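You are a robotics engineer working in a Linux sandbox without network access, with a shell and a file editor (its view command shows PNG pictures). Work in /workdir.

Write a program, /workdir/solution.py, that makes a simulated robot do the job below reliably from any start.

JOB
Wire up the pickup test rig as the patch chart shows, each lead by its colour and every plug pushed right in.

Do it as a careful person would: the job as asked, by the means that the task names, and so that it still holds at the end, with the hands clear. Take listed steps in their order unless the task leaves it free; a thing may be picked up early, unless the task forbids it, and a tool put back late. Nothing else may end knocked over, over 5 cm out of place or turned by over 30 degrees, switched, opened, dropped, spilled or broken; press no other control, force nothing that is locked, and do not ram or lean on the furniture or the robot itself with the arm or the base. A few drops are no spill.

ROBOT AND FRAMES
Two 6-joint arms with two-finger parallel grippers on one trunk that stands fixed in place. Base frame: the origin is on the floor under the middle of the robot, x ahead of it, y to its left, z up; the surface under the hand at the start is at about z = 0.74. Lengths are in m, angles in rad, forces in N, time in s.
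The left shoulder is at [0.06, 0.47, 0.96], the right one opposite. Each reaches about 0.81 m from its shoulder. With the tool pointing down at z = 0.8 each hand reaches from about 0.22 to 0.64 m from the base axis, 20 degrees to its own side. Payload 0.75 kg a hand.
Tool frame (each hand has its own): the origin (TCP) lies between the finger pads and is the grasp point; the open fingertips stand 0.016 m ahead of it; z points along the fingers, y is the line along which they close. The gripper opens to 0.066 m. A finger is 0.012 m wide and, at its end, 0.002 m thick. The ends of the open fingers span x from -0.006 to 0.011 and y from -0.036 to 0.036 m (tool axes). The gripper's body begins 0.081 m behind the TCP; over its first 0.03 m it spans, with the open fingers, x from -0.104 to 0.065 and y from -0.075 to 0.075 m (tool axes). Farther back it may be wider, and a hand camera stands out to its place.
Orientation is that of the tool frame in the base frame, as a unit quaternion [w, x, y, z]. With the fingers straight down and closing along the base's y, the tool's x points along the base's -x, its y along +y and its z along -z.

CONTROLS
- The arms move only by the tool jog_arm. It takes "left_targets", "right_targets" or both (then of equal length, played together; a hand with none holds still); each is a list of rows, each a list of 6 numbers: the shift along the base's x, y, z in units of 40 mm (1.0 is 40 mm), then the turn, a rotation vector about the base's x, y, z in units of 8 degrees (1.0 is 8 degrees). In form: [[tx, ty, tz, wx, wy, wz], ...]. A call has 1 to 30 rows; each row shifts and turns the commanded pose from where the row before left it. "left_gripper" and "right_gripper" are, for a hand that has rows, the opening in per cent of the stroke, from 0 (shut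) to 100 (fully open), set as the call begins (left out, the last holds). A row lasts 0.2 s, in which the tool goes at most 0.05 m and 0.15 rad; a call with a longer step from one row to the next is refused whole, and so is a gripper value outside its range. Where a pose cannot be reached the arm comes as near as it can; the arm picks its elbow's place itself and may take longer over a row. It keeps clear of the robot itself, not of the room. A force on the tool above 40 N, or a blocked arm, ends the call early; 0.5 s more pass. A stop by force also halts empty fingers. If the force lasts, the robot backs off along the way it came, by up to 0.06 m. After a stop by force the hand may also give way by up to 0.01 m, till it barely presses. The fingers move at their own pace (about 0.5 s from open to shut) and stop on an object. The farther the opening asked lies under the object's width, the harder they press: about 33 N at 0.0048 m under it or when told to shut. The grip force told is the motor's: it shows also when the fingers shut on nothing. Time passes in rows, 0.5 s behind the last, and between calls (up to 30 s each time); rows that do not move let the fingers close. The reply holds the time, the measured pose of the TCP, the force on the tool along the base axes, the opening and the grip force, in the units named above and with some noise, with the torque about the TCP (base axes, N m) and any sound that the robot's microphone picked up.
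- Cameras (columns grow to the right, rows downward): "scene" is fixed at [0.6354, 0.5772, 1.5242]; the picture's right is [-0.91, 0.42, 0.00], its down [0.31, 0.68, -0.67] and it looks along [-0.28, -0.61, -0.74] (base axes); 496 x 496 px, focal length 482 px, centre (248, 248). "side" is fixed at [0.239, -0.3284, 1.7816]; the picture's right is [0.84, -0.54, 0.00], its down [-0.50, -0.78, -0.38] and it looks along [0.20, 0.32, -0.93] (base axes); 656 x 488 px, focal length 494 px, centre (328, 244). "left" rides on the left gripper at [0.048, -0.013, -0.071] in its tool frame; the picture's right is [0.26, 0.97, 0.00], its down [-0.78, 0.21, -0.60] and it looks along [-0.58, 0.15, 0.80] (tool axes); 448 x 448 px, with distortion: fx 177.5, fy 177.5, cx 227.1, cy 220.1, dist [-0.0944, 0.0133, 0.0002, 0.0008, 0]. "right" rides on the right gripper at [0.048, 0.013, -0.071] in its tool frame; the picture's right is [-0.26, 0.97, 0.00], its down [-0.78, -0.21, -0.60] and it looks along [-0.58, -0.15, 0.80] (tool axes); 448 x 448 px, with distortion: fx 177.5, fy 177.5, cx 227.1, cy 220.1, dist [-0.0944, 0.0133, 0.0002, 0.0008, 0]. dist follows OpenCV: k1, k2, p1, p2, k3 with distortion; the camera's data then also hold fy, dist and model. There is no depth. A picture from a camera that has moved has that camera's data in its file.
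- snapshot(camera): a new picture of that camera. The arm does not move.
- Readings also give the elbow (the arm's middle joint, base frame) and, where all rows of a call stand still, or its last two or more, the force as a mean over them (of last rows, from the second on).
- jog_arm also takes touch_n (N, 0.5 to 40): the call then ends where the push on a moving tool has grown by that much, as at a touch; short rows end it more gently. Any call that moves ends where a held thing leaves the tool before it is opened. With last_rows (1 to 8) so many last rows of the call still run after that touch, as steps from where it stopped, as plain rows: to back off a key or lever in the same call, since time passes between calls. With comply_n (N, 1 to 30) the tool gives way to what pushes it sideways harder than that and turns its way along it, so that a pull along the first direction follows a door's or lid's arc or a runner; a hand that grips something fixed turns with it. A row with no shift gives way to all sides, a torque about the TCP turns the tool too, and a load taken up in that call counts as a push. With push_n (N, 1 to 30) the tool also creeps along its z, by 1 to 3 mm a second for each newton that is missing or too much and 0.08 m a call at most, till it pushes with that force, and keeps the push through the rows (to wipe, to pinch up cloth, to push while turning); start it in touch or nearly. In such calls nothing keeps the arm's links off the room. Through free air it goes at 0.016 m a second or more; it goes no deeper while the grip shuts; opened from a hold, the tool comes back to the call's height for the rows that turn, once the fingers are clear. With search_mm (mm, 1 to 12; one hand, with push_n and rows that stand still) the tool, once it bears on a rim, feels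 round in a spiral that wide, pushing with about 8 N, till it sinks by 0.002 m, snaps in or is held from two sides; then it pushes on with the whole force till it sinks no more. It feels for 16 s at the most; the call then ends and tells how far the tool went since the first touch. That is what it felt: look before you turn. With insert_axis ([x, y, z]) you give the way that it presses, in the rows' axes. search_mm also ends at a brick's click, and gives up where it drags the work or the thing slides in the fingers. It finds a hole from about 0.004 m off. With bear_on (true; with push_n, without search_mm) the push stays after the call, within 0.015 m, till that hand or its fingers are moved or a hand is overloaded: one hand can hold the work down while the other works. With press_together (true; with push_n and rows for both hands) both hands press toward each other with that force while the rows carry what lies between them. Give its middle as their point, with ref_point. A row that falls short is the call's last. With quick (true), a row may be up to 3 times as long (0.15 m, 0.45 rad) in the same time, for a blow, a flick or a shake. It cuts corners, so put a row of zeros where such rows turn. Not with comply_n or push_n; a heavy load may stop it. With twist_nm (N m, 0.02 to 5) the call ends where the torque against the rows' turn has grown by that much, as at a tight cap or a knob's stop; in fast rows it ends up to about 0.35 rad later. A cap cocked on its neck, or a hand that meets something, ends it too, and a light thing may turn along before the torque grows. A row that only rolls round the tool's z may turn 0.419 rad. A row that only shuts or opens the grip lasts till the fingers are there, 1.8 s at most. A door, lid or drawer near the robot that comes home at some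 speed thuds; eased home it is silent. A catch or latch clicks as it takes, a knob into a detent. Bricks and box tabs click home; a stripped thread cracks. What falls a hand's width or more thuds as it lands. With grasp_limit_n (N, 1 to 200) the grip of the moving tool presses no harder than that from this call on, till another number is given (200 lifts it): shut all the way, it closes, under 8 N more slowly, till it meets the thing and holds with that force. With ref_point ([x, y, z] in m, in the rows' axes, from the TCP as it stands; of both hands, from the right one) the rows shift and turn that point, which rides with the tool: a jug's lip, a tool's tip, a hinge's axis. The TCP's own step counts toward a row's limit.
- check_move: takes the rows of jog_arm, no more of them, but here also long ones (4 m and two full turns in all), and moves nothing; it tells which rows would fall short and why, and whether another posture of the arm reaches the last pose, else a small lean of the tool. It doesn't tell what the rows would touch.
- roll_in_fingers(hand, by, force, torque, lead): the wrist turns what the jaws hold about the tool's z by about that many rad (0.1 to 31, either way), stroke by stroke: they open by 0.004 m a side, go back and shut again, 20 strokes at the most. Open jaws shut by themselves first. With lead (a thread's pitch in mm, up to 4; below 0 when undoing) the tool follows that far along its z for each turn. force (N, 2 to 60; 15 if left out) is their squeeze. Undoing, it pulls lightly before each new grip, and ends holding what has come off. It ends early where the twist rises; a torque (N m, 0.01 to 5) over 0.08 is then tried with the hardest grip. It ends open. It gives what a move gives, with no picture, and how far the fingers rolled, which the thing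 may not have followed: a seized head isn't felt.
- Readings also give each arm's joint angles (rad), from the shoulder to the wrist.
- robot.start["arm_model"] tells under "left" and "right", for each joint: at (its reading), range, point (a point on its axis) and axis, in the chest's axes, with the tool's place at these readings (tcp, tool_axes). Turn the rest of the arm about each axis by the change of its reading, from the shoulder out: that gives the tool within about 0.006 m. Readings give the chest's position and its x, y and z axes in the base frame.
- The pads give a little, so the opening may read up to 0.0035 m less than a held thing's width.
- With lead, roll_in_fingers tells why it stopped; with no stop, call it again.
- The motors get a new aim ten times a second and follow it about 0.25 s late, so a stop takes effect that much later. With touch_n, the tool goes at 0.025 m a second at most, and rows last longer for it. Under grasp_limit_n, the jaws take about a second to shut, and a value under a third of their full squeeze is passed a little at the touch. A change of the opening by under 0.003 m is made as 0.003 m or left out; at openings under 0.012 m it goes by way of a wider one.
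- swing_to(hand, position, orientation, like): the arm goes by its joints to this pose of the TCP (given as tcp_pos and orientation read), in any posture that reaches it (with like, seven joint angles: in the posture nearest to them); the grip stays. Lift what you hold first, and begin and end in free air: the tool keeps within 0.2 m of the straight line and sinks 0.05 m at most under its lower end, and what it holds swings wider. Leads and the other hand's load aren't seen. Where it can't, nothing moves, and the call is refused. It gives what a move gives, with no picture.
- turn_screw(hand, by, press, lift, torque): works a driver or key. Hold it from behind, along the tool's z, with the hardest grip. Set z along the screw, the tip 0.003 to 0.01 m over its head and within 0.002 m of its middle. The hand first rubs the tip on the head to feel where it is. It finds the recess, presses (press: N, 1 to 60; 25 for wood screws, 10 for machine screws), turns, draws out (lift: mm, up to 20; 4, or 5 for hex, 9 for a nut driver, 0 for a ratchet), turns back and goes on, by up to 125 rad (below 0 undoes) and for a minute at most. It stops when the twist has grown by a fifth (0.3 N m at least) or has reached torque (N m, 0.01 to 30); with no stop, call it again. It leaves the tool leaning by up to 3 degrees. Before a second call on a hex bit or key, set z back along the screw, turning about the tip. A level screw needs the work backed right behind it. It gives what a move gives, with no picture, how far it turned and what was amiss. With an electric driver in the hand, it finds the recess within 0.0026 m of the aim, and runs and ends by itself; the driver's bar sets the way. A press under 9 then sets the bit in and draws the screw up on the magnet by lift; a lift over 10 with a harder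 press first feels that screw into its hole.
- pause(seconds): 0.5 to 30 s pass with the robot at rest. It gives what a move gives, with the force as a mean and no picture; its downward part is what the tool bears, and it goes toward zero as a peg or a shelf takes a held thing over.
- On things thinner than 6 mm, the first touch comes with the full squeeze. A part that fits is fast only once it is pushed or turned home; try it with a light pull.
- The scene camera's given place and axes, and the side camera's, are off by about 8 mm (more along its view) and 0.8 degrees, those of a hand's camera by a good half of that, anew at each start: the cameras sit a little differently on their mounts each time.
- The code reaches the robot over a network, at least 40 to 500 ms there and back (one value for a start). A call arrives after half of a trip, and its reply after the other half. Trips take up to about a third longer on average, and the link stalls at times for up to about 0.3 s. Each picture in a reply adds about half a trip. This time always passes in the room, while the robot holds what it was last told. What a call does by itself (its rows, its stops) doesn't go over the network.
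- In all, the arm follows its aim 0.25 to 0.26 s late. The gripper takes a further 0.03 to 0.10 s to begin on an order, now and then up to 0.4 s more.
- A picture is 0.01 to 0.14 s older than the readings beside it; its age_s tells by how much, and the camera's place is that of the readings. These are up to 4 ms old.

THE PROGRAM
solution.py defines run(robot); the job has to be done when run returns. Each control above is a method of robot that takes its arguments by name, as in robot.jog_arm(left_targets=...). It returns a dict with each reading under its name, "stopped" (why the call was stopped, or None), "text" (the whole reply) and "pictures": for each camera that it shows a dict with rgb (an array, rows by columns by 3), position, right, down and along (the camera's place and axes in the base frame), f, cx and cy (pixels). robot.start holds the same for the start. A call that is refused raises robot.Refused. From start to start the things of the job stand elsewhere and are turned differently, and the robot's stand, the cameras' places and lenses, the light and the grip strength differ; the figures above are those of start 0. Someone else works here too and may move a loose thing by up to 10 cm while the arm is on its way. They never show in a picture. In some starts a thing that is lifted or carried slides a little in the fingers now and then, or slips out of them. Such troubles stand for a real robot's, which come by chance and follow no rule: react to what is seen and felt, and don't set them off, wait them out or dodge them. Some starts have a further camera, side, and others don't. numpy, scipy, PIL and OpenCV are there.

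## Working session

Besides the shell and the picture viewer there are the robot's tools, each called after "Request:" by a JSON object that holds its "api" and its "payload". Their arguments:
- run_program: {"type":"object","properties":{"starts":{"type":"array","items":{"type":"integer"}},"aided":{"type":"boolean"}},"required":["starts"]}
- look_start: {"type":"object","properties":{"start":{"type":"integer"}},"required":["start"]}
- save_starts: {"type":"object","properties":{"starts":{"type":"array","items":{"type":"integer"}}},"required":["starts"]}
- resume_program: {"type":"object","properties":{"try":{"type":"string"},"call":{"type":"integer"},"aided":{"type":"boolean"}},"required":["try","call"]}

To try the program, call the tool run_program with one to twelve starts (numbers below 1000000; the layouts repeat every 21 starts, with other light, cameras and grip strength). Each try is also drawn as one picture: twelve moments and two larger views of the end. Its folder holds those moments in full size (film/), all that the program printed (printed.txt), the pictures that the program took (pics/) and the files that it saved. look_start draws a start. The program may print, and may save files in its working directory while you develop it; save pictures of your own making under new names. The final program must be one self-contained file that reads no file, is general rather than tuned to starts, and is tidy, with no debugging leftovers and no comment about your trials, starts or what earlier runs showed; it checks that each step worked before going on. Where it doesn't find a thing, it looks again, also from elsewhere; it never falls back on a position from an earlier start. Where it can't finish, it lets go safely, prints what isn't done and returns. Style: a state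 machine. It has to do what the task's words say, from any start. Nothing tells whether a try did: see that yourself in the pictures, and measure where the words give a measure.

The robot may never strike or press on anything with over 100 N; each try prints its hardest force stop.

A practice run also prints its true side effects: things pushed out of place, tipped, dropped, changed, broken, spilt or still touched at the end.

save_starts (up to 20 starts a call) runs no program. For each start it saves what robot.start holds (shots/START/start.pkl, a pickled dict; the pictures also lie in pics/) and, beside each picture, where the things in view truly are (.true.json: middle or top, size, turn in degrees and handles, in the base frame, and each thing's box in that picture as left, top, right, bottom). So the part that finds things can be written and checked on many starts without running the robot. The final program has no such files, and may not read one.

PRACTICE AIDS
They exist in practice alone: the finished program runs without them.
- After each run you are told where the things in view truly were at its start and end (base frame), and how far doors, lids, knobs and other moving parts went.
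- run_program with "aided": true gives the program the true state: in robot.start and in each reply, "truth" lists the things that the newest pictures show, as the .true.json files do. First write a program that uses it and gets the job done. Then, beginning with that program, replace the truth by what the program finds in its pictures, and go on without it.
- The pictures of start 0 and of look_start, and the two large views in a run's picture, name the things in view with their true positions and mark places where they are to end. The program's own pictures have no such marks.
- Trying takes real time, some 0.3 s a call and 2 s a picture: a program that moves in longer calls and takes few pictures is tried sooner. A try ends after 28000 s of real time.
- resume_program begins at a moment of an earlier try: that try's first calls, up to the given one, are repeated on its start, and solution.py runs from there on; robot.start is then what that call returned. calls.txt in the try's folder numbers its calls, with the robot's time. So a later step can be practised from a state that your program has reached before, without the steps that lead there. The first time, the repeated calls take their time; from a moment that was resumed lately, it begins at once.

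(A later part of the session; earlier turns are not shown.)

Request:
{"api": "run_program", "payload": {"starts": [69,70,71,72,73,74,75,76,77,78,79,80]}}

```text
start 69: the program ran to its end; ended at 1371 s after 550 calls; force stops 0; side effects: none; picture: runs/043_start69/film.png
truly, at the start (base frame, m): red patch lead middle [0.399, 0.291, 0.746]; red plug middle [0.414, 0.208, 0.746], turned 44.0 degrees; red plug middle [0.373, 0.207, 0.746], turned 149.0 degrees; white patch lead middle [0.367, -0.406, 0.743]; white plug middle [0.345, -0.323, 0.746], turned 92.0 degrees; white plug middle [0.385, -0.322, 0.746], turned 92.0 degrees; blue patch lead middle [0.517, 0.264, 0.743]; blue plug middle [0.518, 0.179, 0.746], turned 173.0 degrees; blue plug middle [0.543, 0.183, 0.746], turned 146.0 degrees; green patch lead middle [0.544, -0.414, 0.743]; green plug middle [0.512, -0.335, 0.746], turned 98.0 degrees; green plug middle [0.552, -0.329, 0.746], turned 99.0 degrees; yellow patch lead middle [0.673, 0.303, 0.743]; yellow plug middle [0.62, 0.235, 0.746], turned 65.0 degrees; yellow plug middle [0.656, 0.219, 0.746], turned 65.0 degrees; purple patch lead middle [0.711, -0.382, 0.743]
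truly, at the end (base frame, m): red patch lead middle [0.492, 0.119, 0.833]; red plug middle [0.502, 0.073, 0.792], turned 177.0 degrees; red plug middle [0.441, 0.099, 0.792], turned -180.0 degrees; white patch lead middle [0.482, 0.048, 0.838]; white plug middle [0.439, 0.061, 0.792], turned -101.0 degrees; white plug middle [0.498, -0.017, 0.792], turned -171.0 degrees; blue patch lead middle [0.467, -0.025, 0.819]; blue plug middle [0.495, -0.107, 0.792], turned -86.0 degrees; blue plug middle [0.438, 0.023, 0.792], turned 18.0 degrees; green patch lead middle [0.468, -0.056, 0.819]; green plug middle [0.436, -0.021, 0.792], turned -163.0 degrees; green plug middle [0.434, -0.073, 0.792], turned -5.0 degrees; yellow patch lead middle [0.44, -0.13, 0.814]; yellow plug middle [0.433, -0.117, 0.792], turned 8.0 degrees; yellow plug middle [0.431, -0.173, 0.792], turned 128.0 degrees; purple patch lead middle [0.465, -0.203, 0.813]
Setback in the step push: stopped in row 19 (right hand): the held thing left the tool; the commanded pose is now the measured one
Setback in the step push: stopped in row 19 (right hand): the held thing left the tool; the commanded pose is now the measured one

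start 70: the program ran to its end; ended at 1136 s after 516 calls; force stops 0; side effects: none; picture: runs/043_start70/film.png
truly, at the start (base frame, m): red patch lead middle [0.452, 0.247, 0.743]; red plug middle [0.393, 0.185, 0.746], turned 109.0 degrees; red plug middle [0.427, 0.165, 0.746], turned 110.0 degrees; white patch lead middle [0.37, -0.451, 0.743]; white plug middle [0.36, -0.366, 0.746], turned 83.0 degrees; white plug middle [0.4, -0.371, 0.746], turned 84.0 degrees; blue patch lead middle [0.469, 0.264, 0.747]; blue plug middle [0.491, 0.182, 0.747], turned 95.0 degrees; blue plug middle [0.515, 0.203, 0.746], turned -41.0 degrees; green patch lead middle [0.553, -0.438, 0.743]; green plug middle [0.496, -0.374, 0.746], turned 119.0 degrees; green plug middle [0.531, -0.355, 0.746], turned 119.0 degrees; yellow patch lead middle [0.591, 0.238, 0.743]; yellow plug middle [0.583, 0.157, 0.746], turned 38.0 degrees; yellow plug middle [0.615, 0.153, 0.746], turned -22.0 degrees; purple patch lead middle [0.644, -0.437, 0.743]
truly, at the end (base frame, m): red patch lead middle [0.491, 0.063, 0.816]; red plug middle [0.445, 0.054, 0.792], turned -41.0 degrees; red plug middle [0.509, 0.035, 0.792], turned 3.0 degrees; white patch lead middle [0.49, 0.005, 0.835]; white plug middle [0.448, 0.016, 0.792], turned -102.0 degrees; white plug middle [0.516, -0.054, 0.792], turned 161.0 degrees; blue patch lead middle [0.479, -0.066, 0.822]; blue plug middle [0.523, -0.144, 0.792], turned -42.0 degrees; blue plug middle [0.451, -0.022, 0.793], turned -1.0 degrees; green patch lead middle [0.488, -0.081, 0.832]; green plug middle [0.454, -0.066, 0.792], turned -165.0 degrees; green plug middle [0.459, -0.118, 0.792], turned 15.0 degrees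; yellow patch lead middle [0.503, -0.194, 0.841]; yellow plug middle [0.466, -0.217, 0.792], turned -21.0 degrees; yellow plug middle [0.462, -0.162, 0.792], turned 50.0 degrees; purple patch lead middle [0.516, -0.255, 0.816]

start 71: the program ran to its end; ended at 999 s after 433 calls; force stops 0; side effects: none; picture: runs/043_start71/film.png
truly, at the start (base frame, m): red patch lead middle [0.423, 0.331, 0.743]; red plug middle [0.405, 0.247, 0.746], turned 92.0 degrees; red plug middle [0.445, 0.248, 0.746], turned 92.0 degrees; white patch lead middle [0.348, -0.408, 0.743]; white plug middle [0.353, -0.323, 0.746], turned 74.0 degrees; white plug middle [0.391, -0.334, 0.746], turned 74.0 degrees; blue patch lead middle [0.534, 0.315, 0.743]; blue plug middle [0.49, 0.241, 0.746], turned 73.0 degrees; blue plug middle [0.528, 0.229, 0.746], turned 72.0 degrees; green patch lead middle [0.51, -0.434, 0.743]; green plug middle [0.494, -0.35, 0.746], turned 87.0 degrees; green plug middle [0.534, -0.352, 0.746], turned 87.0 degrees; yellow patch lead middle [0.634, 0.303, 0.743]; yellow plug middle [0.589, 0.23, 0.746], turned 71.0 degrees; yellow plug middle [0.627, 0.217, 0.746], turned 71.0 degrees; purple patch lead middle [0.642, -0.38, 0.743]
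truly, at the end (base frame, m): red patch lead middle [0.543, 0.121, 0.82]; red plug middle [0.485, 0.115, 0.792], turned -41.0 degrees; red plug middle [0.54, 0.079, 0.792], turned -6.0 degrees; white patch lead middle [0.521, 0.049, 0.839]; white plug middle [0.477, 0.078, 0.792], turned -152.0 degrees; white plug middle [0.521, -0.009, 0.792], turned 131.0 degrees; blue patch lead middle [0.489, -0.013, 0.818]; blue plug middle [0.503, -0.097, 0.792], turned -79.0 degrees; blue plug middle [0.469, 0.041, 0.792], turned 14.0 degrees; green patch lead middle [0.483, -0.046, 0.82]; green plug middle [0.46, -0.002, 0.792], turned -170.0 degrees; green plug middle [0.449, -0.053, 0.792], turned -3.0 degrees; yellow patch lead middle [0.456, -0.149, 0.818]; yellow plug middle [0.428, -0.151, 0.792], turned -37.0 degrees; yellow plug middle [0.439, -0.096, 0.792], turned 80.0 degrees; purple patch lead middle [0.463, -0.235, 0.834]

start 72: the program ran to its end; ended at 1508 s after 703 calls; force stops 0; side effects: none; picture: runs/043_start72/film.png
truly, at the start (base frame, m): red patch lead middle [0.408, 0.204, 0.743]; red plug middle [0.352, 0.139, 0.746], turned 63.0 degrees; red plug middle [0.388, 0.121, 0.746], turned 63.0 degrees; white patch lead middle [0.353, -0.371, 0.743]; white plug middle [0.311, -0.296, 0.746], turned 105.0 degrees; white plug middle [0.35, -0.285, 0.746], turned 106.0 degrees; blue patch lead middle [0.489, 0.268, 0.743]; blue plug middle [0.504, 0.183, 0.746], turned 114.0 degrees; blue plug middle [0.541, 0.199, 0.746], turned 114.0 degrees; green patch lead middle [0.542, -0.415, 0.743]; green plug middle [0.492, -0.346, 0.746], turned 112.0 degrees; green plug middle [0.529, -0.33, 0.746], turned 113.0 degrees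; yellow patch lead middle [0.587, 0.274, 0.743]; yellow plug middle [0.604, 0.19, 0.746], turned 114.0 degrees; yellow plug middle [0.64, 0.206, 0.746], turned 114.0 degrees; purple patch lead middle [0.611, -0.416, 0.743]
truly, at the end (base frame, m): red patch lead middle [0.553, 0.106, 0.816]; red plug middle [0.495, 0.092, 0.792], turned -38.0 degrees; red plug middle [0.558, 0.071, 0.792], turned -8.0 degrees; white patch lead middle [0.534, 0.015, 0.821]; white plug middle [0.563, -0.019, 0.792], turned -113.0 degrees; white plug middle [0.497, 0.054, 0.792], turned 141.0 degrees; blue patch lead middle [0.529, -0.029, 0.825]; blue plug middle [0.568, -0.108, 0.792], turned -65.0 degrees; blue plug middle [0.499, 0.016, 0.792], turned 7.0 degrees; green patch lead middle [0.513, -0.084, 0.819]; green plug middle [0.502, -0.028, 0.792], turned -126.0 degrees; green plug middle [0.505, -0.08, 0.792], turned 167.0 degrees; yellow patch lead middle [0.51, -0.121, 0.828]; yellow plug middle [0.507, -0.124, 0.792], turned 9.0 degrees; yellow plug middle [0.51, -0.18, 0.794], turned -131.0 degrees; purple patch lead middle [0.566, -0.252, 0.833]
Setback in the step regrip: the plug is not in its socket
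Setback in the step plan: found no way to take the plug
Setback in the step drape: stopped in row 4 (right hand): the held thing left the tool; the commanded pose is now the measured one

start 73: the program ran to its end; ended at 1902 s after 844 calls; force stops 1, the hardest at 40 N; side effects: none; picture: runs/043_start73/film.png
truly, at the start (base frame, m): red patch lead middle [0.439, 0.3, 0.743]; red plug middle [0.401, 0.223, 0.746], turned 78.0 degrees; red plug middle [0.44, 0.214, 0.746], turned 77.0 degrees; white patch lead middle [0.362, -0.368, 0.743]; white plug middle [0.331, -0.288, 0.746], turned 98.0 degrees; white plug middle [0.371, -0.283, 0.746], turned 98.0 degrees; blue patch lead middle [0.502, 0.285, 0.743]; blue plug middle [0.487, 0.201, 0.746], turned 94.0 degrees; blue plug middle [0.527, 0.203, 0.746], turned 94.0 degrees; green patch lead middle [0.51, -0.446, 0.743]; green plug middle [0.51, -0.36, 0.746], turned 77.0 degrees; green plug middle [0.549, -0.369, 0.746], turned 77.0 degrees; yellow patch lead middle [0.691, 0.281, 0.743]; yellow plug middle [0.627, 0.223, 0.746], turned 55.0 degrees; yellow plug middle [0.66, 0.2, 0.746], turned 55.0 degrees; purple patch lead middle [0.578, -0.385, 0.743]
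truly, at the end (base frame, m): red patch lead middle [0.537, 0.134, 0.814]; red plug middle [0.482, 0.15, 0.793], turned -69.0 degrees; red plug middle [0.527, 0.102, 0.792], turned -29.0 degrees; white patch lead middle [0.477, 0.051, 0.814]; white plug middle [0.465, 0.116, 0.792], turned -140.0 degrees; white plug middle [0.488, 0.021, 0.792], turned 164.0 degrees; blue patch lead middle [0.453, 0.026, 0.819]; blue plug middle [0.448, -0.06, 0.793], turned -95.0 degrees; blue plug middle [0.448, 0.082, 0.792], turned -22.0 degrees; green patch lead middle [0.442, -0.007, 0.82]; green plug middle [0.429, 0.042, 0.792], turned 166.0 degrees; green plug middle [0.406, -0.004, 0.793], turned 24.0 degrees; yellow patch lead middle [0.314, -0.068, 0.808]; yellow plug middle [0.293, -0.078, 0.756], turned -58.0 degrees; yellow plug middle [0.363, -0.094, 0.794], turned -35.0 degrees; purple patch lead middle [0.378, -0.184, 0.829]
Setback in the step pick: the fingers missed the plug
Setback in the step push: stopped in row 4 (right hand): the held thing left the tool; the commanded pose is now the measured one
Setback in the step aim: the plug has slid in the fingers
Setback in the step plan: found no way to take the plug
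Setback in the step measure: the plug is not where it was
Setback in the step plan: found no way to take the plug
Setback in the step measure: the plug is not where it was
Setback in the step pick: the fingers missed the plug
Setback in the step plan: found no way to take the plug
Setback in the step pick: the fingers missed the plug
Setback in the step plan: found no way to take the plug
Setback in the step pick: a pose was out of reach
Setback in the step pick: the plug lies badly in the fingers
Setback in the step lay_down: the plug slipped out of the fingers
Setback in the step find: stopped in row 7 (right hand): the force on the tool passed its limit at 40 N (the readings are from after the stop); the commanded pose is now the measured one
Setback in the step feel: the pin did not find the socket
Not done: no plug is seated in VOLUME OUT.

start 74: the program ran to its end; ended at 1263 s after 591 calls; force stops 0; side effects: none; picture: runs/043_start74/film.png
truly, at the start (base frame, m): red patch lead middle [0.364, 0.297, 0.743]; red plug middle [0.337, 0.215, 0.746], turned 86.0 degrees; red plug middle [0.377, 0.212, 0.746], turned 85.0 degrees; white patch lead middle [0.369, -0.388, 0.743]; white plug middle [0.379, -0.303, 0.746], turned 70.0 degrees; white plug middle [0.416, -0.317, 0.746], turned 71.0 degrees; blue patch lead middle [0.53, 0.321, 0.743]; blue plug middle [0.485, 0.248, 0.746], turned 72.0 degrees; blue plug middle [0.522, 0.235, 0.746], turned 72.0 degrees; green patch lead middle [0.495, -0.45, 0.743]; green plug middle [0.486, -0.365, 0.746], turned 83.0 degrees; green plug middle [0.525, -0.37, 0.746], turned 83.0 degrees; yellow patch lead middle [0.673, 0.256, 0.743]; yellow plug middle [0.685, 0.171, 0.746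], turned 111.0 degrees; yellow plug middle [0.722, 0.185, 0.746], turned 111.0 degrees; purple patch lead middle [0.595, -0.418, 0.743]
truly, at the end (base frame, m): red patch lead middle [0.565, 0.13, 0.815]; red plug middle [0.509, 0.12, 0.792], turned -22.0 degrees; red plug middle [0.57, 0.092, 0.792], turned -3.0 degrees; white patch lead middle [0.543, 0.031, 0.813]; white plug middle [0.507, 0.082, 0.792], turned -135.0 degrees; white plug middle [0.565, 0.002, 0.792], turned -170.0 degrees; blue patch lead middle [0.549, -0.014, 0.855]; blue plug middle [0.56, -0.088, 0.792], turned -167.0 degrees; blue plug middle [0.505, 0.044, 0.792], turned 12.0 degrees; green patch lead middle [0.541, -0.021, 0.831]; green plug middle [0.502, 0.0, 0.792], turned -163.0 degrees; green plug middle [0.5, -0.052, 0.793], turned 52.0 degrees; yellow patch lead middle [0.489, -0.108, 0.866]; yellow plug middle [0.497, -0.096, 0.792], turned -34.0 degrees; yellow plug middle [0.494, -0.152, 0.792], turned 158.0 degrees; purple patch lead middle [0.548, -0.214, 0.814]
Setback in the step push: stopped in row 21 (left hand): the held thing left the tool; the commanded pose is now the measured one
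Setback in the step regrip: the plug is not in its socket
Setback in the step measure: the plug is not where it was
Setback in the step drape: stopped in row 9 (left hand): the held thing left the tool; the commanded pose is now the measured one
Setback in the step push: stopped in row 24 (right hand): the held thing left the tool; the commanded pose is now the measured one

start 75: the program ran to its end; ended at 2004 s after 960 calls; force stops 9, the hardest at 40 N; side effects: none; picture: runs/043_start75/film.png
truly, at the start (base frame, m): red patch lead middle [0.408, 0.254, 0.743]; red plug middle [0.356, 0.186, 0.746], turned 67.0 degrees; red plug middle [0.392, 0.17, 0.746], turned 66.0 degrees; white patch lead middle [0.458, -0.46, 0.743]; white plug middle [0.43, -0.377, 0.746], turned 25.0 degrees; white plug middle [0.469, -0.377, 0.746], turned 165.0 degrees; blue patch lead middle [0.512, 0.332, 0.743]; blue plug middle [0.503, 0.247, 0.746], turned 98.0 degrees; blue plug middle [0.543, 0.252, 0.746], turned 98.0 degrees; green patch lead middle [0.525, -0.429, 0.743]; green plug middle [0.508, -0.347, 0.746], turned 135.0 degrees; green plug middle [0.544, -0.344, 0.746], turned -180.0 degrees; yellow patch lead middle [0.574, 0.266, 0.743]; yellow plug middle [0.564, 0.181, 0.746], turned 97.0 degrees; yellow plug middle [0.604, 0.185, 0.746], turned 96.0 degrees; purple patch lead middle [0.697, -0.373, 0.743]
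truly, at the end (base frame, m): red patch lead middle [0.414, 0.067, 0.822]; red plug middle [0.362, 0.044, 0.792], turned 7.0 degrees; red plug middle [0.426, 0.025, 0.792], turned 7.0 degrees; white patch lead middle [0.424, -0.007, 0.822]; white plug middle [0.365, 0.006, 0.792], turned -96.0 degrees; white plug middle [0.456, -0.066, 0.8], turned -94.0 degrees; blue patch lead middle [0.398, -0.081, 0.814]; blue plug middle [0.442, -0.154, 0.792], turned -79.0 degrees; blue plug middle [0.369, -0.032, 0.792], turned 17.0 degrees; green patch lead middle [0.416, -0.093, 0.818]; green plug middle [0.373, -0.076, 0.792], turned -163.0 degrees; green plug middle [0.377, -0.127, 0.792], turned 59.0 degrees; yellow patch lead middle [0.412, -0.178, 0.828]; yellow plug middle [0.381, -0.171, 0.792], turned -125.0 degrees; yellow plug middle [0.386, -0.227, 0.792], turned 156.0 degrees; purple patch lead middle [0.445, -0.296, 0.829]
d): the force on the tool passed its limit at 40 N (the readings are from after the stop); the commanded pose is now the measured one
Setback in the step lay_down: stopped in row 3 (right hand): the force on the tool passed its limit at 40 N (the readings are from after the stop); the commanded pose is now the measured one
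Setback in the step lay_down: stopped in row 4 (right hand): the force on the tool passed its limit at 40 N (the readings are from after the stop); the commanded pose is now the measured one
Setback in the step pick: the plug lies badly in the fingers
Setback in the step lay_down: stopped in row 3 (right hand): the force on the tool passed its limit at 40 N (the readings are from after the stop); the commanded pose is now the measured one
Setback in the step lay_down: stopped in row 4 (right hand): the force on the tool passed its limit at 40 N (the readings are from after the stop); the commanded pose is now the measured one
Setback in the step find: did not find the plug
Setback in the step regrip: the plug is not in its socket
Setback in the step drape: stopped in row 20 (right hand): the arm was blocked (upper arm on something outside); the commanded pose is now the measured one
Setback in the step drape: stopped in row 21 (right hand): the arm was blocked (upper arm on something outside); the commanded pose is now the measured one
Setback in the step pick: the plug lies badly in the fingers
Setback in the step lay_down: stopped in row 3 (right hand): the force on the tool passed its limit at 40 N (the readings are from after the stop); the commanded pose is now the measured one
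Setback in the step lay_down: stopped in row 3 (right hand): the force on the tool passed its limit at 40 N (the readings are from after the stop); the commanded pose is now the measured one
Setback in the step lay_down: stopped in row 3 (right hand): the force on the tool passed its limit at 40 N (the readings are from after the stop); the commanded pose is now the measured one
Setback in the step plan: found no way to take the plug
Setback in the step regrip: the plug is not in its socket
Setback in the step find: did not find the plug
Setback in the step find: did not find the plug
Setback in the step find: did not find the plug
Setback in the step find: did not find the plug
Setback in the step find: did not find the plug
Setback in the step find: did not find the plug
Setback in the step find: did not find the plug
Not done: no plug is seated in MIDDLE.

start 76: the program ran to its end; ended at 1201 s after 508 calls; force stops 0; side effects: none; picture: runs/043_start76/film.png
truly, at the start (base frame, m): red patch lead middle [0.298, 0.243, 0.743]; red plug middle [0.296, 0.157, 0.746], turned 103.0 degrees; red plug middle [0.335, 0.166, 0.746], turned 102.0 degrees; white patch lead middle [0.42, -0.395, 0.743]; white plug middle [0.426, -0.309, 0.746], turned 73.0 degrees; white plug middle [0.464, -0.321, 0.746], turned 73.0 degrees; blue patch lead middle [0.522, 0.296, 0.743]; blue plug middle [0.511, 0.211, 0.746], turned 97.0 degrees; blue plug middle [0.551, 0.215, 0.746], turned 97.0 degrees; green patch lead middle [0.538, -0.431, 0.743]; green plug middle [0.508, -0.351, 0.746], turned 97.0 degrees; green plug middle [0.548, -0.346, 0.746], turned 98.0 degrees; yellow patch lead middle [0.631, 0.298, 0.743]; yellow plug middle [0.603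, 0.217, 0.746], turned 84.0 degrees; yellow plug middle [0.642, 0.213, 0.746], turned 84.0 degrees; purple patch lead middle [0.664, -0.407, 0.743]
truly, at the end (base frame, m): red patch lead middle [0.554, 0.126, 0.833]; red plug middle [0.498, 0.108, 0.792], turned 2.0 degrees; red plug middle [0.557, 0.078, 0.792], turned -6.0 degrees; white patch lead middle [0.548, 0.046, 0.833]; white plug middle [0.494, 0.07, 0.792], turned -111.0 degrees; white plug middle [0.547, -0.012, 0.792], turned 129.0 degrees; blue patch lead middle [0.509, -0.015, 0.82]; blue plug middle [0.538, -0.101, 0.792], turned -49.0 degrees; blue plug middle [0.49, 0.032, 0.792], turned 13.0 degrees; green patch lead middle [0.515, -0.02, 0.828]; green plug middle [0.485, -0.011, 0.793], turned -169.0 degrees; green plug middle [0.48, -0.063, 0.792], turned 56.0 degrees; yellow patch lead middle [0.511, -0.142, 0.836]; yellow plug middle [0.469, -0.163, 0.792], turned -23.0 degrees; yellow plug middle [0.475, -0.107, 0.792], turned 130.0 degrees; purple patch lead middle [0.504, -0.2, 0.813]

start 77: the program ran to its end; ended at 1595 s after 694 calls; force stops 0; side effects: none; picture: runs/043_start77/film.png
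truly, at the start (base frame, m): red patch lead middle [0.328, 0.175, 0.743]; red plug middle [0.311, 0.091, 0.746], turned 93.0 degrees; red plug middle [0.351, 0.093, 0.746], turned 92.0 degrees; white patch lead middle [0.392, -0.491, 0.743]; white plug middle [0.405, -0.407, 0.746], turned 67.0 degrees; white plug middle [0.442, -0.422, 0.746], turned 68.0 degrees; blue patch lead middle [0.546, 0.208, 0.743]; blue plug middle [0.494, 0.14, 0.746], turned 66.0 degrees; blue plug middle [0.53, 0.124, 0.746], turned 66.0 degrees; green patch lead middle [0.541, -0.521, 0.743]; green plug middle [0.513, -0.44, 0.746], turned 95.0 degrees; green plug middle [0.553, -0.436, 0.746], turned 96.0 degrees; yellow patch lead middle [0.64, 0.211, 0.743]; yellow plug middle [0.591, 0.14, 0.746], turned 69.0 degrees; yellow plug middle [0.629, 0.125, 0.746], turned 68.0 degrees; purple patch lead middle [0.631, -0.522, 0.743]
truly, at the end (base frame, m): red patch lead middle [0.536, 0.029, 0.83]; red plug middle [0.479, 0.013, 0.792], turned -5.0 degrees; red plug middle [0.538, -0.018, 0.792], turned -14.0 degrees; white patch lead middle [0.523, -0.046, 0.839]; white plug middle [0.475, -0.025, 0.792], turned -106.0 degrees; white plug middle [0.527, -0.107, 0.792], turned 178.0 degrees; blue patch lead middle [0.51, -0.123, 0.838]; blue plug middle [0.517, -0.197, 0.792], turned -43.0 degrees; blue plug middle [0.47, -0.063, 0.792], turned -21.0 degrees; green patch lead middle [0.436, -0.121, 0.852]; green plug middle [0.459, -0.158, 0.792], turned -5.0 degrees; green plug middle [0.465, -0.107, 0.792], turned -149.0 degrees; yellow patch lead middle [0.49, -0.233, 0.835]; yellow plug middle [0.448, -0.258, 0.793], turned -24.0 degrees; yellow plug middle [0.454, -0.202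, 0.792], turned 137.0 degrees; purple patch lead middle [0.485, -0.287, 0.812]
Setback in the step push: stopped in row 20 (left hand): the held thing left the tool; the commanded pose is now the measured one
Setback in the step push: stopped in row 3 (right hand): the held thing left the tool; the commanded pose is now the measured one
Setback in the step push: stopped in row 24 (right hand): the held thing left the tool; the commanded pose is now the measured one

start 78: the program ran to its end; ended at 1252 s after 570 calls; force stops 0; side effects: none; picture: runs/043_start78/film.png
truly, at the start (base frame, m): red patch lead middle [0.383, 0.215, 0.743]; red plug middle [0.338, 0.142, 0.746], turned 73.0 degrees; red plug middle [0.376, 0.13, 0.746], turned 72.0 degrees; white patch lead middle [0.375, -0.39, 0.744]; white plug middle [0.346, -0.309, 0.746], turned 97.0 degrees; white plug middle [0.386, -0.307, 0.746], turned -173.0 degrees; blue patch lead middle [0.532, 0.279, 0.743]; blue plug middle [0.505, 0.198, 0.746], turned 85.0 degrees; blue plug middle [0.544, 0.194, 0.746], turned 85.0 degrees; green patch lead middle [0.405, -0.466, 0.743]; green plug middle [0.391, -0.382, 0.746], turned -140.0 degrees; green plug middle [0.431, -0.384, 0.746], turned 86.0 degrees; yellow patch lead middle [0.628, 0.196, 0.743]; yellow plug middle [0.585, 0.121, 0.746], turned 74.0 degrees; yellow plug middle [0.624, 0.11, 0.746], turned 73.0 degrees; purple patch lead middle [0.64, -0.464, 0.743]
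truly, at the end (base frame, m): red patch lead middle [0.534, 0.054, 0.836]; red plug middle [0.477, 0.032, 0.792], turned 3.0 degrees; red plug middle [0.539, 0.008, 0.792], turned -5.0 degrees; white patch lead middle [0.525, -0.031, 0.833]; white plug middle [0.477, -0.006, 0.792], turned -106.0 degrees; white plug middle [0.54, -0.082, 0.792], turned 50.0 degrees; blue patch lead middle [0.525, -0.098, 0.837]; blue plug middle [0.54, -0.171, 0.792], turned -41.0 degrees; blue plug middle [0.478, -0.044, 0.792], turned -14.0 degrees; green patch lead middle [0.518, -0.111, 0.829]; green plug middle [0.478, -0.088, 0.792], turned -170.0 degrees; green plug middle [0.478, -0.14, 0.792], turned 46.0 degrees; yellow patch lead middle [0.517, -0.219, 0.831]; yellow plug middle [0.479, -0.24, 0.792], turned -6.0 degrees; yellow plug middle [0.478, -0.184, 0.792], turned 45.0 degrees; purple patch lead middle [0.521, -0.313, 0.839]

start 79: the program ran to its end; ended at 1562 s after 603 calls; force stops 0; side effects: none; picture: runs/043_start79/film.png
truly, at the start (base frame, m): red patch lead middle [0.34, 0.289, 0.743]; red plug middle [0.355, 0.205, 0.746], turned 114.0 degrees; red plug middle [0.391, 0.221, 0.746], turned 114.0 degrees; white patch lead middle [0.438, -0.417, 0.743]; white plug middle [0.408, -0.337, 0.746], turned 97.0 degrees; white plug middle [0.447, -0.332, 0.746], turned 98.0 degrees; blue patch lead middle [0.508, 0.297, 0.743]; blue plug middle [0.498, 0.211, 0.746], turned 97.0 degrees; blue plug middle [0.538, 0.216, 0.746], turned 97.0 degrees; green patch lead middle [0.666, -0.27, 0.743]; green plug middle [0.63, -0.192, 0.746], turned 101.0 degrees; green plug middle [0.669, -0.184, 0.746], turned 102.0 degrees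; yellow patch lead middle [0.635, 0.307, 0.743]; yellow plug middle [0.605, 0.226, 0.746], turned 82.0 degrees; yellow plug middle [0.644, 0.221, 0.746], turned 82.0 degrees; purple patch lead middle [0.572, -0.456, 0.743]
truly, at the end (base frame, m): red patch lead middle [0.512, 0.12, 0.833]; red plug middle [0.457, 0.097, 0.792], turned 1.0 degrees; red plug middle [0.519, 0.073, 0.792], turned -1.0 degrees; white patch lead middle [0.518, 0.035, 0.819]; white plug middle [0.457, 0.059, 0.793], turned -21.0 degrees; white plug middle [0.519, -0.017, 0.792], turned -145.0 degrees; blue patch lead middle [0.481, -0.028, 0.818]; blue plug middle [0.519, -0.107, 0.792], turned -41.0 degrees; blue plug middle [0.457, 0.021, 0.792], turned 11.0 degrees; green patch lead middle [0.469, -0.058, 0.812]; green plug middle [0.457, -0.023, 0.792], turned -169.0 degrees; green plug middle [0.457, -0.075, 0.792], turned 9.0 degrees; yellow patch lead middle [0.485, -0.154, 0.859]; yellow plug middle [0.457, -0.175, 0.792], turned -21.0 degrees; yellow plug middle [0.457, -0.119, 0.792], turned 32.0 degrees; purple patch lead middle [0.508, -0.241, 0.814]
Setback in the step pick: the fingers missed the plug
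Setback in the step push: stopped in row 20 (right hand): the held thing left the tool; the commanded pose is now the measured one
Setback in the step plan: found no way to take the plug
Setback in the step pick: the plug lies badly in the fingers
Setback in the step push: stopped in row 24 (right hand): the held thing left the tool; the commanded pose is now the measured one
Setback in the step lay_down: a pose was out of reach

start 80: the program ran to its end; ended at 1578 s after 663 calls; force stops 0; side effects: none; picture: runs/043_start80/film.png
truly, at the start (base frame, m): red patch lead middle [0.425, 0.06, 0.743]; red plug middle [0.362, 0.001, 0.746], turned 57.0 degrees; red plug middle [0.396, -0.021, 0.746], turned 57.0 degrees; white patch lead middle [0.344, -0.398, 0.743]; white plug middle [0.354, -0.313, 0.746], turned 69.0 degrees; white plug middle [0.392, -0.327, 0.746], turned 70.0 degrees; blue patch lead middle [0.521, 0.227, 0.743]; blue plug middle [0.505, 0.142, 0.746], turned 94.0 degrees; blue plug middle [0.545, 0.145, 0.746], turned 93.0 degrees; green patch lead middle [0.506, -0.544, 0.743]; green plug middle [0.508, -0.459, 0.746], turned 75.0 degrees; green plug middle [0.547, -0.469, 0.746], turned 76.0 degrees; yellow patch lead middle [0.635, 0.209, 0.743]; yellow plug middle [0.602, 0.129, 0.746], turned 81.0 degrees; yellow plug middle [0.642, 0.123, 0.746], turned 80.0 degrees; purple patch lead middle [0.62, -0.497, 0.743]
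truly, at the end (base frame, m): red patch lead middle [0.584, 0.02, 0.828]; red plug middle [0.587, -0.015, 0.792], turned 38.0 degrees; red plug middle [0.526, 0.01, 0.792], turned -14.0 degrees; white patch lead middle [0.581, -0.045, 0.832]; white plug middle [0.525, -0.028, 0.792], turned -108.0 degrees; white plug middle [0.586, -0.105, 0.792], turned -159.0 degrees; blue patch lead middle [0.574, -0.121, 0.842]; blue plug middle [0.584, -0.195, 0.792], turned -12.0 degrees; blue plug middle [0.525, -0.066, 0.792], turned -21.0 degrees; green patch lead middle [0.562, -0.144, 0.846]; green plug middle [0.523, -0.162, 0.792], turned -169.0 degrees; green plug middle [0.524, -0.11, 0.792], turned -168.0 degrees; yellow patch lead middle [0.548, -0.231, 0.841]; yellow plug middle [0.521, -0.206, 0.792], turned -139.0 degrees; yellow plug middle [0.521, -0.262, 0.792], turned -120.0 degrees; purple patch lead middle [0.557, -0.286, 0.814]
```

```bash
cd /workdir; cat runs/043_start75/printed.txt | cut -c1-170; ls runs/043_start75 runs/043_start75/film; ls runs/043_start75/pics | wc -l; for s in 69 70 71 72 73 74 75 76 77 78 79 80; do echo $s $(stat -c %y runs/043_start$s/film.png | cut -c12-19) $(ls -t --full-time runs/043_start$s/pics | tail -1 | cut -c40-70); done; nproc; head -5 runs/043_start75/calls.txt | cut -c1-200
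```

```text
Setback in the step push: stopped in row 20 (left hand): the held thing left the tool; the commanded pose is now the measured one
Setback in the step inspect: the plug is not in its socket
Setback in the step pick: the plug lies badly in the fingers
Setback in the step lay_down: stopped in row 2 (right hand): the force on the tool passed its limit at 40 N (the readings are from after the stop); the commanded pose is 
Setback in the step pick: the plug lies badly in the fingers
Setback in the step lay_down: stopped in row 3 (right hand): the force on the tool passed its limit at 40 N (the readings are from after the stop); the commanded pose is 
Setback in the step lay_down: stopped in row 3 (right hand): the force on the tool passed its limit at 40 N (the readings are from after the stop); the commanded pose is 
Setback in the step lay_down: stopped in row 4 (right hand): the force on the tool passed its limit at 40 N (the readings are from after the stop); the commanded pose is 
Setback in the step pick: the plug lies badly in the fingers
Setback in the step lay_down: stopped in row 3 (right hand): the force on the tool passed its limit at 40 N (the readings are from after the stop); the commanded pose is 
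Setback in the step lay_down: stopped in row 4 (right hand): the force on the tool passed its limit at 40 N (the readings are from after the stop); the commanded pose is 
Setback in the step find: did not find the plug
Setback in the step regrip: the plug is not in its socket
Setback in the step drape: stopped in row 20 (right hand): the arm was blocked (upper arm on something outside); the commanded pose is now the measured one
Setback in the step drape: stopped in row 21 (right hand): the arm was blocked (upper arm on something outside); the commanded pose is now the measured one
Setback in the step pick: the plug lies badly in the fingers
Setback in the step lay_down: stopped in row 3 (right hand): the force on the tool passed its limit at 40 N (the readings are from after the stop); the commanded pose is 
Setback in the step lay_down: stopped in row 3 (right hand): the force on the tool passed its limit at 40 N (the readings are from after the stop); the commanded pose is 
Setback in the step lay_down: stopped in row 3 (right hand): the force on the tool passed its limit at 40 N (the readings are from after the stop); the commanded pose is 
Setback in the step plan: found no way to take the plug
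Setback in the step regrip: the plug is not in its socket
Setback in the step find: did not find the plug
Setback in the step find: did not find the plug
Setback in the step find: did not find the plug
Setback in the step find: did not find the plug
Setback in the step find: did not find the plug
Setback in the step find: did not find the plug
Setback in the step find: did not find the plug
Not done: no plug is seated in MIDDLE.
runs/043_start75:
calls.txt
film
film.png
pics
printed.txt
solution.py

runs/043_start75/film:
00_0s.png
01_59s.png
02_117s.png
03_185s.png
04_305s.png
05_480s.png
06_665s.png
07_870s.png
08_1073s.png
09_1320s.png
10_1634s.png
11_2004s.png
480
69 00:00:00 -01 00:00:00.000000000 +0000 61
70 00:00:00 -01 00:00:00.000000000 +0000 57
71 00:00:00 -01 00:00:00.000000000 +0000 48
72 00:00:00 -01 00:00:00.000000000 +0000 76
73 00:00:00 -01 00:00:00.000000000 +0000 84
74 00:00:00 -01 00:00:00.000000000 +0000 64
75 00:00:00 -01 00:00:00.000000000 +0000 99
76 00:00:00 -01 00:00:00.000000000 +0000 56
77 00:00:00 -01 00:00:00.000000000 +0000 75
78 00:00:00 -01 00:00:00.000000000 +0000 62
79 00:00:00 -01 00:00:00.000000000 +0000 66
80 00:00:00 -01 00:00:00.000000000 +0000 72
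2
1 2.2 s jog_arm
2 4.4 s jog_arm
3 8.3 s jog_arm
4 8.4 s snapshot
5 10.2 s jog_arm
```

View /workdir/runs/043_start75/film.png

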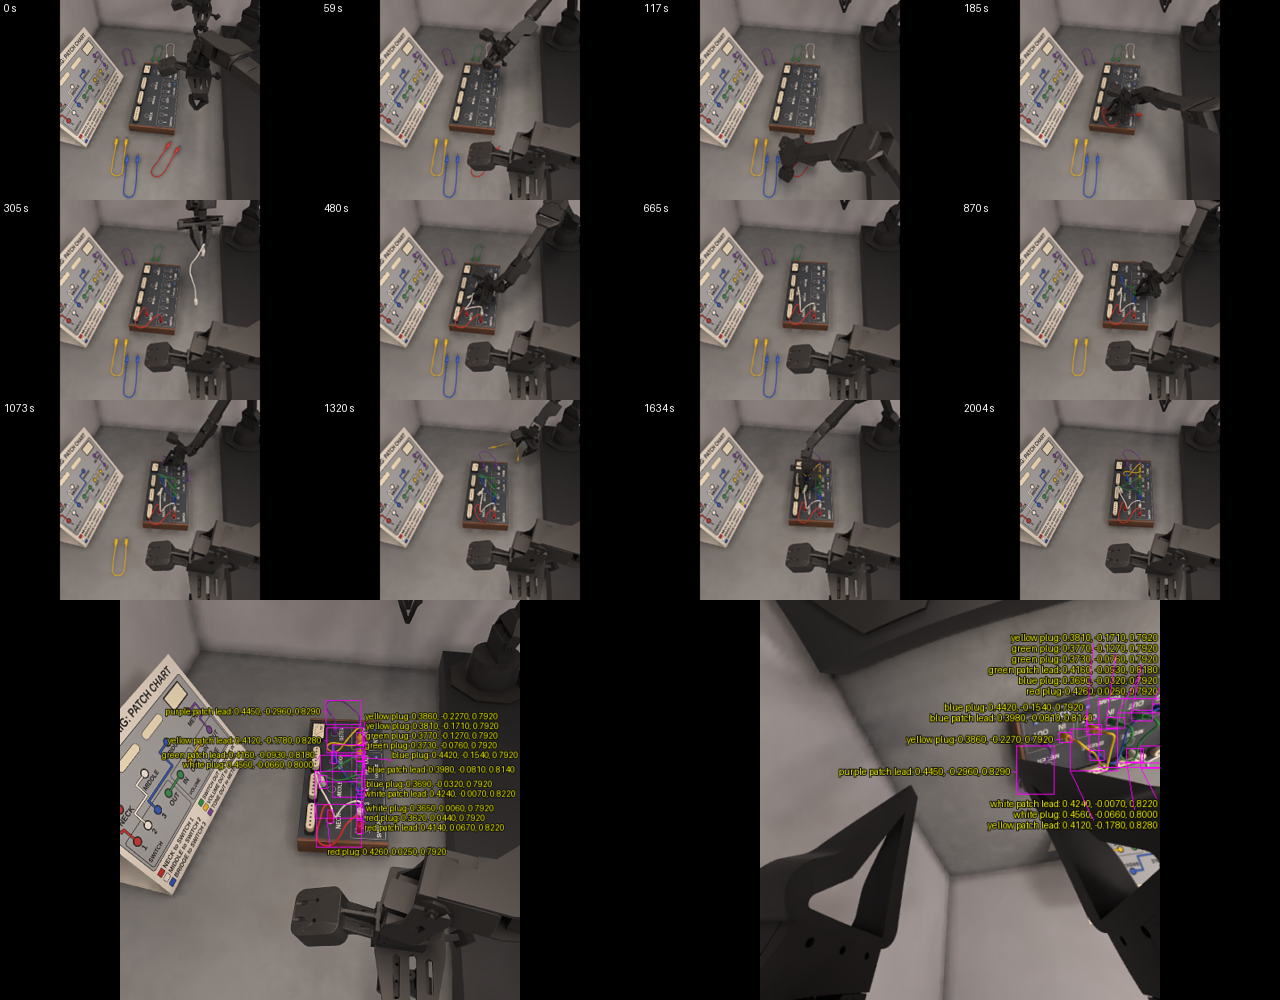

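View /workdir/runs/043_start73/film.png

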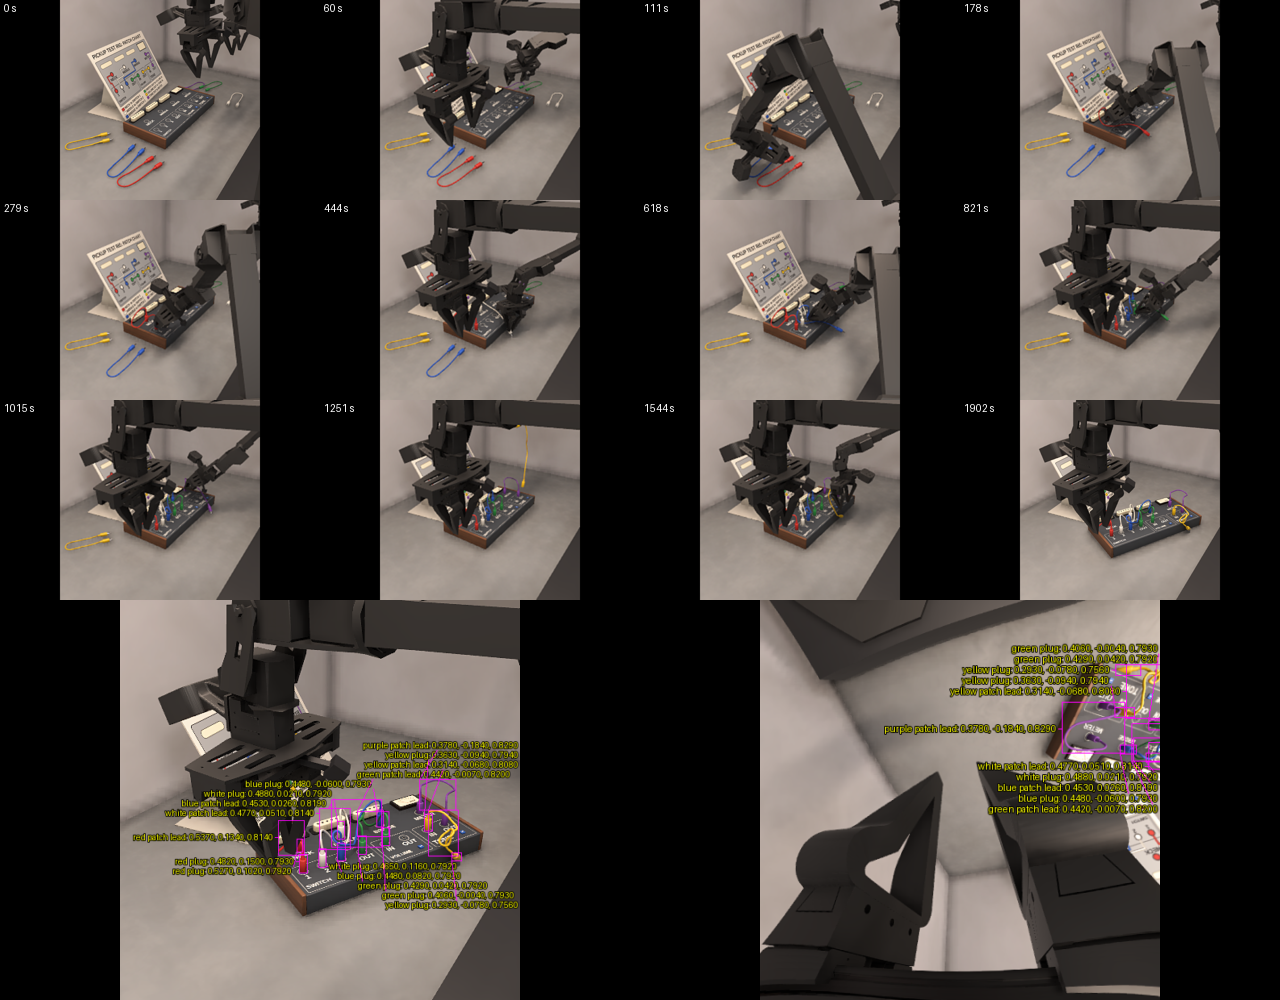

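```bash
cd /workdir; sed -n 282,430p src/h_job.py
```

```text
                if poses:
                    stops.insert(0, min(poses, key=lambda q: norm(q - stops[0]) ** 2 + 0.3 * norm(q - here) ** 2))
                    break
        return stops[:-1]

    def bring(self, goal, root=None, reach=CORD_REACH):
        """Carries the held plug to the joints of goal, never farther from root than its cord reaches."""
        arm = self.arm

        def span(q):
            return norm(self.held.out_of_frame(*arm.forward(q)).at(PLUG_TAIL) - root)

        limit = None if root is None else max(reach, span(arm.joints) + 0.005, span(goal) + 0.005)
        self.travel(goal, step=0.025, allowed=limit and (lambda q: span(q) < limit))
        self.last_seen[self.colour] = arm.locate(self.held.middle)
        self.check_grip()

    def fly(self, spot, goal):
        """Lifts the held lead clear of everything, and lets its hanging plug down at spot."""
        arm, room = self.arm, self.room
        over = spot - HANG_AHEAD * unit(arm.forward(goal)[1][:, 2] * (1, 1, 0))
        heights = room.table + HANG_DROP + np.array([0.17, 0.15, -0.012])
        for q in self.stops_at([np.r_[point[:2], z] for point, z in zip((arm.pose[0], over, over), heights)], goal):
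            self.bring(q)

    # ---- states

    def start(self):
        """Brings both hands to where they are out of the way."""
        for arm in self.arms:
            self.arm = arm
            self.park()
        return self.calibrate

    def calibrate(self):
        """Finds the rig, and each arm's errors, from pictures of the panel."""
        for arm in self.arms:
            self.use(arm)
            for x, y in ((0.43, 0.03), (0.4, 0.1), (0.43, -0.05), (0.48, 0.05)):
                if not self.calibration.count(arm):
                    self.calibrate_at(np.array([x, y - 0.13 * (arm.side > 0), 0.91]), 10, 10)
            for x, y, z, yaw, tilt in CALIBRATION_POSES:
                if 0 < self.calibration.count(arm) < 9:
                    self.calibrate_at(self.room.to_base((x, arm.side * y + 0.06 * (arm.side < 0), z)), yaw, tilt)
            if self.calibration.count(arm) < 4:
                raise Setback("did not see the rig")
        say('cal', self.calibration.rig, [(self.calibration.count(a), a.offsets, a.mount_error) for a in self.arms])
        return self.read_chart

    def calibrate_at(self, place, yaw, tilt):
        """Takes a picture for the calibration from place, or from as near to it as the hand reaches."""
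        arm, axes = self.arm, leaning(self.arm.side * rad(yaw), rad(tilt))
        for nearer in (0, 0.03, 0.06, 0.09):
            q = arm.inverse(place + nearer * unit((arm.shoulder - place) * (1, 1, 0)), axes)
            if arm.slack(q) > 0.05:
                self.travel(q)
                if self.calibration.add(arm, arm.look()):
                    self.room.update(self.calibration.rig, self.plugged)
                return

    def read_chart(self):
        """Reads which lead goes where from the patch chart."""
        room = self.room
        for arm, (x, y, z, yaw, tilt) in product(self.arms[::-1], CHART_POSES):
            q = arm.inverse(room.origin + (x, y, z), leaning(rad(yaw), rad(tilt)))
            if arm.slack(q) > 0.05 and room.clearance(arm, q, STROKE) > 0.015:
                self.use(arm)
                self.travel(q)
                chart = read_wiring(self.look(), room.table)
                say('chart', chart)
                if chart:
                    self.wiring, *pose = chart
                    room.add_chart(*pose)
                    return self.survey
        raise Setback("could not read the chart")

    def survey(self):
        """Looks round the rig for where each lead lies."""
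        scores = Counter()
        for x, y in sorted(SURVEY_SPOTS[:4], key=lambda spot: spot[1]):
            view = self.look_at(self.room.to_base((x, y, -RIG_HEIGHT)), (0.24,))
            for colour in self.wiring if view else ():
                for plug in self.free_plugs(view, colour)[:1]:
                    score = plug.score - norm(plug.middle - view.camera.place)
                    if score > scores[colour]:
                        scores[colour], self.last_seen[colour] = score, plug.middle
        say('survey', self.last_seen, {k: round(float(v), 2) for k, v in scores.items()})
        return self.choose

    def choose(self):
        """Works from the back left to the front right, so that no plug bars the way; a troublesome lead waits."""
        ranks = {colour: sum(np.dot(SOCKETS[name], (3, 1)) for name in names) for colour, names in self.wiring.items()}
        order = sorted(ranks, key=ranks.get, reverse=True)
        tasks = [(colour, *(name for name in self.wiring[colour] if name not in self.plugged)) for colour in order]
        stuck = [name for name in self.plugged if name not in self.home]
        tasks = [task for task in stuck + [task for task in tasks if task[1:]] if self.attempts[task] < MOST_ATTEMPTS]
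        if not tasks:
            return self.finish
        self.task = min(tasks, key=self.turn)
        self.attempts[self.task] += 1
        self.mishaps = 0
        if self.task in stuck:
            self.socket, self.colour = self.task, self.plugged[self.task]
            return self.regrip
        self.colour, *free = self.task
        self.planners = [self.planner_for(name) for name in free]
        return self.find

    def find(self):
        """Seeks the lead's loose plugs: where it was last seen, then in ever wider rounds.

        A plug that shows nowhere is felt for in the socket that only looked empty.
        """
        room, colour, anchor = self.room, self.colour, self.planners[0].anchor
        spots = [room.to_base((x, y, -RIG_HEIGHT)) for x, y in SURVEY_SPOTS]
        if anchor:
            spots = [room.socket(anchor) + room.axes @ (x, y, 0) for x, y in product((-0.12, 0.04), (0, -0.13, 0.13))]
        if colour in self.last_seen:
            spots = [self.last_seen[colour]] + sorted(spots, key=lambda spot: norm(spot - self.last_seen[colour]))
        for number, spot in enumerate(spots):
            distances = (0.17, 0.23) if number == 0 else (0.27 if room.level(spot) > room.table else 0.23,)
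            wide = self.look_at(np.r_[spot[:2], room.level(spot) + 0.01], distances)
            guesses = [plug for plug in self.free_plugs(wide, colour) if not self.is_hopeless(plug)] if wide else []
            say('guesses', [show(self, g) for g in guesses])
            self.views, self.plugs = [wide], [plug for plug in guesses if plug.score > 0.88]
            if self.plugs and not anchor and self.attempts[self.task] == 1:
                return self.plan
            for guess in guesses[:2]:
                sight = unit(wide.camera.place - guess.middle)
                close = self.look_across(guess, sight, wide.camera.arm, (0.14, 0.18, 0.22))
                if close:
                    self.views = [wide, close]
                    near = [plug for plug in self.free_plugs(close, colour) if norm(plug.middle - guess.middle) < 0.1]
                    plugs = [spatial_plug(self.views, colour, plug.middle, room.table) for plug in near[:3]]
                    plugs = [plug for plug in plugs if plug.score > self.least_score() and not self.is_hopeless(plug)]
                    for name in filter(None, map(self.socket_of, plugs)):
                        if name in self.wiring[colour] and name not in self.plugged:
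                            self.set_plugged(name, colour)
                            return self.choose
                    loose = [plug for plug in plugs if self.socket_of(plug) not in self.plugged]
                    self.plugs = [plug.sharpened(self.views, colour) for plug in loose]
                    say('plugs', [show(self, p) for p in plugs], [show(self, p) for p in self.plugs])
                    if self.plugs:
                        return self.plan
        self.letdowns = []
        if colour in self.doubted:
            self.set_plugged(self.doubted[colour], colour)
        raise Setback("did not find the plug")
```

```bash
cd /workdir; ls runs/043_start75/pics | head -8; python3 - <<'E'
import glob,cv2,numpy as np,re
def sheet(run,t0,t1,out,cols=8,sz=240):
    calls={int(l.split()[0]):float(l.split()[1]) for l in open(f'runs/{run}/calls.txt') if l.split()[0].isdigit()}
    ims=[]
    for f in sorted(glob.glob(f'runs/{run}/pics/*.png')):
        n=int(f.split('/')[-1].split('_')[0])
        ims.append((n,f))
    return calls,ims
c,i=sheet('043_start75',0,0,0);print(len(c),len(i),i[:6],i[-3:])
E
awk '$4=="snapshot"{n++; printf "%d:%s@%d ", n,$1,$2}' runs/043_start75/calls.txt; cat runs/043_start75/pics/$(ls runs/043_start75/pics | sed -n 41p) | head -c 600
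```

```text
000_left.json
000_left.png
000_right.json
000_right.png
000_scene.json
000_scene.png
000_side.json
000_side.png
960 240 [(0, 'runs/043_start75/pics/000_left.png'), (0, 'runs/043_start75/pics/000_right.png'), (0, 'runs/043_start75/pics/000_scene.png'), (0, 'runs/043_start75/pics/000_side.png'), (5, 'runs/043_start75/pics/005_left.png'), (7, 'runs/043_start75/pics/007_left.png')] [(993, 'runs/043_start75/pics/993_right.png'), (995, 'runs/043_start75/pics/995_right.png'), (999, 'runs/043_start75/pics/999_left.png')]
1:4@8 2:6@10 3:8@12 4:10@16 5:12@21 6:14@26 7:16@32 8:18@37 9:21@44 10:23@46 11:25@49 12:27@54 13:29@59 14:31@64 15:33@70 16:35@75 17:37@79 18:39@85 19:41@87 20:44@95 21:46@97 22:48@100 23:50@104 24:52@110 25:57@117 26:63@131 27:80@175 28:82@176 29:93@204 30:95@208 31:97@213 32:99@217 33:104@224 34:107@228 35:122@269 36:125@276 37:127@281 38:129@287 39:134@294 40:140@309 41:155@349 42:157@351 43:167@372 44:169@378 45:171@381 46:173@387 47:175@392 48:182@402 49:185@409 50:227@483 51:229@485 52:239@506 53:243@513 54:245@518 55:247@520 56:250@532 57:255@538 58:262@549 59:264@553 60:266@555 61:268@557 62:273@564 63:286@583 64:288@586 65:290@588 66:292@591 67:294@593 68:300@602 69:310@616 70:312@618 71:314@620 72:316@622 73:318@624 74:322@635 75:324@637 76:329@648 77:339@668 78:341@672 79:343@678 80:348@684 81:354@701 82:359@711 83:374@751 84:376@755 85:378@759 86:381@768 87:383@773 88:388@779 89:391@785 90:403@812 91:405@819 92:407@825 93:409@830 94:415@839 95:421@854 96:433@880 97:435@884 98:437@890 99:440@899 100:446@907 101:449@913 102:462@946 103:464@952 104:466@958 105:468@961 106:482@989 107:484@994 108:486@1000 109:492@1009 110:505@1035 111:507@1037 112:509@1042 113:511@1046 114:517@1055 115:523@1070 116:535@1096 117:537@1101 118:539@1107 119:541@1111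 120:543@1115 121:545@1119 122:548@1128 123:554@1136 124:557@1144 125:573@1190 126:575@1193 127:586@1217 128:589@1224 129:591@1231 130:593@1236 131:609@1273 132:611@1277 133:613@1283 134:615@1286 135:629@1314 136:631@1320 137:633@1326 138:639@1335 139:652@1362 140:654@1366 141:656@1372 142:658@1376 143:664@1385 144:670@1400 145:682@1422 146:684@1426 147:686@1431 148:688@1438 149:690@1445 150:693@1455 151:699@1464 152:702@1472 153:715@1501 154:717@1507 155:719@1514 156:721@1521 157:727@1529 158:740@1547 159:742@1552 160:746@1560 161:748@1565 162:750@1567 163:752@1569 164:754@1571 165:756@1574 166:759@1583 167:761@1586 168:764@1597 169:777@1636 170:779@1637 171:792@1672 172:794@1674 173:804@1694 174:806@1696 175:808@1700 176:810@1704 177:812@1709 178:814@1711 179:816@1718 180:818@1722 181:821@1730 182:823@1732 183:827@1739 184:830@1745 185:832@1747 186:834@1752 187:836@1754 188:838@1761 189:840@1765 190:843@1772 191:845@1775 192:849@1781 193:852@1788 194:854@1790 195:856@1794 196:858@1797 197:860@1803 198:862@1808 199:865@1815 200:867@1817 201:871@1824 202:874@1830 203:876@1832 204:878@1837 205:880@1840 206:882@1846 207:884@1850 208:887@1858 209:889@1860 210:893@1867 211:896@1873 212:898@1875 213:900@1880 214:902@1883 215:904@1889 216:906@1894 217:910@1905 218:912@1908 219:916@1915 220:919@1921 221:921@1923 222:923@1927 223:925@1930 224:927@1937 225:929@1942 226:933@1953 227:935@1955 228:939@1962 229:942@1968 230:944@1970 231:946@1975 232:948@1977 233:950@1979 234:952@1986 235:955@1995 236:957@1997 {"position": [0.3446, -0.0626, 0.9033], "right": [0.0598, 0.9745, 0.216], "down": [-0.292, -0.1899, 0.9374], "along": [0.9546, -0.1191, 0.2732], "f": 177.5, "cx": 227.1, "cy": 220.1, "fy": 177.5, "dist": [-0.0944, 0.0133, 0.0002, 0.0008, 0], "model": "radial", "age_s": 0.05}
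```

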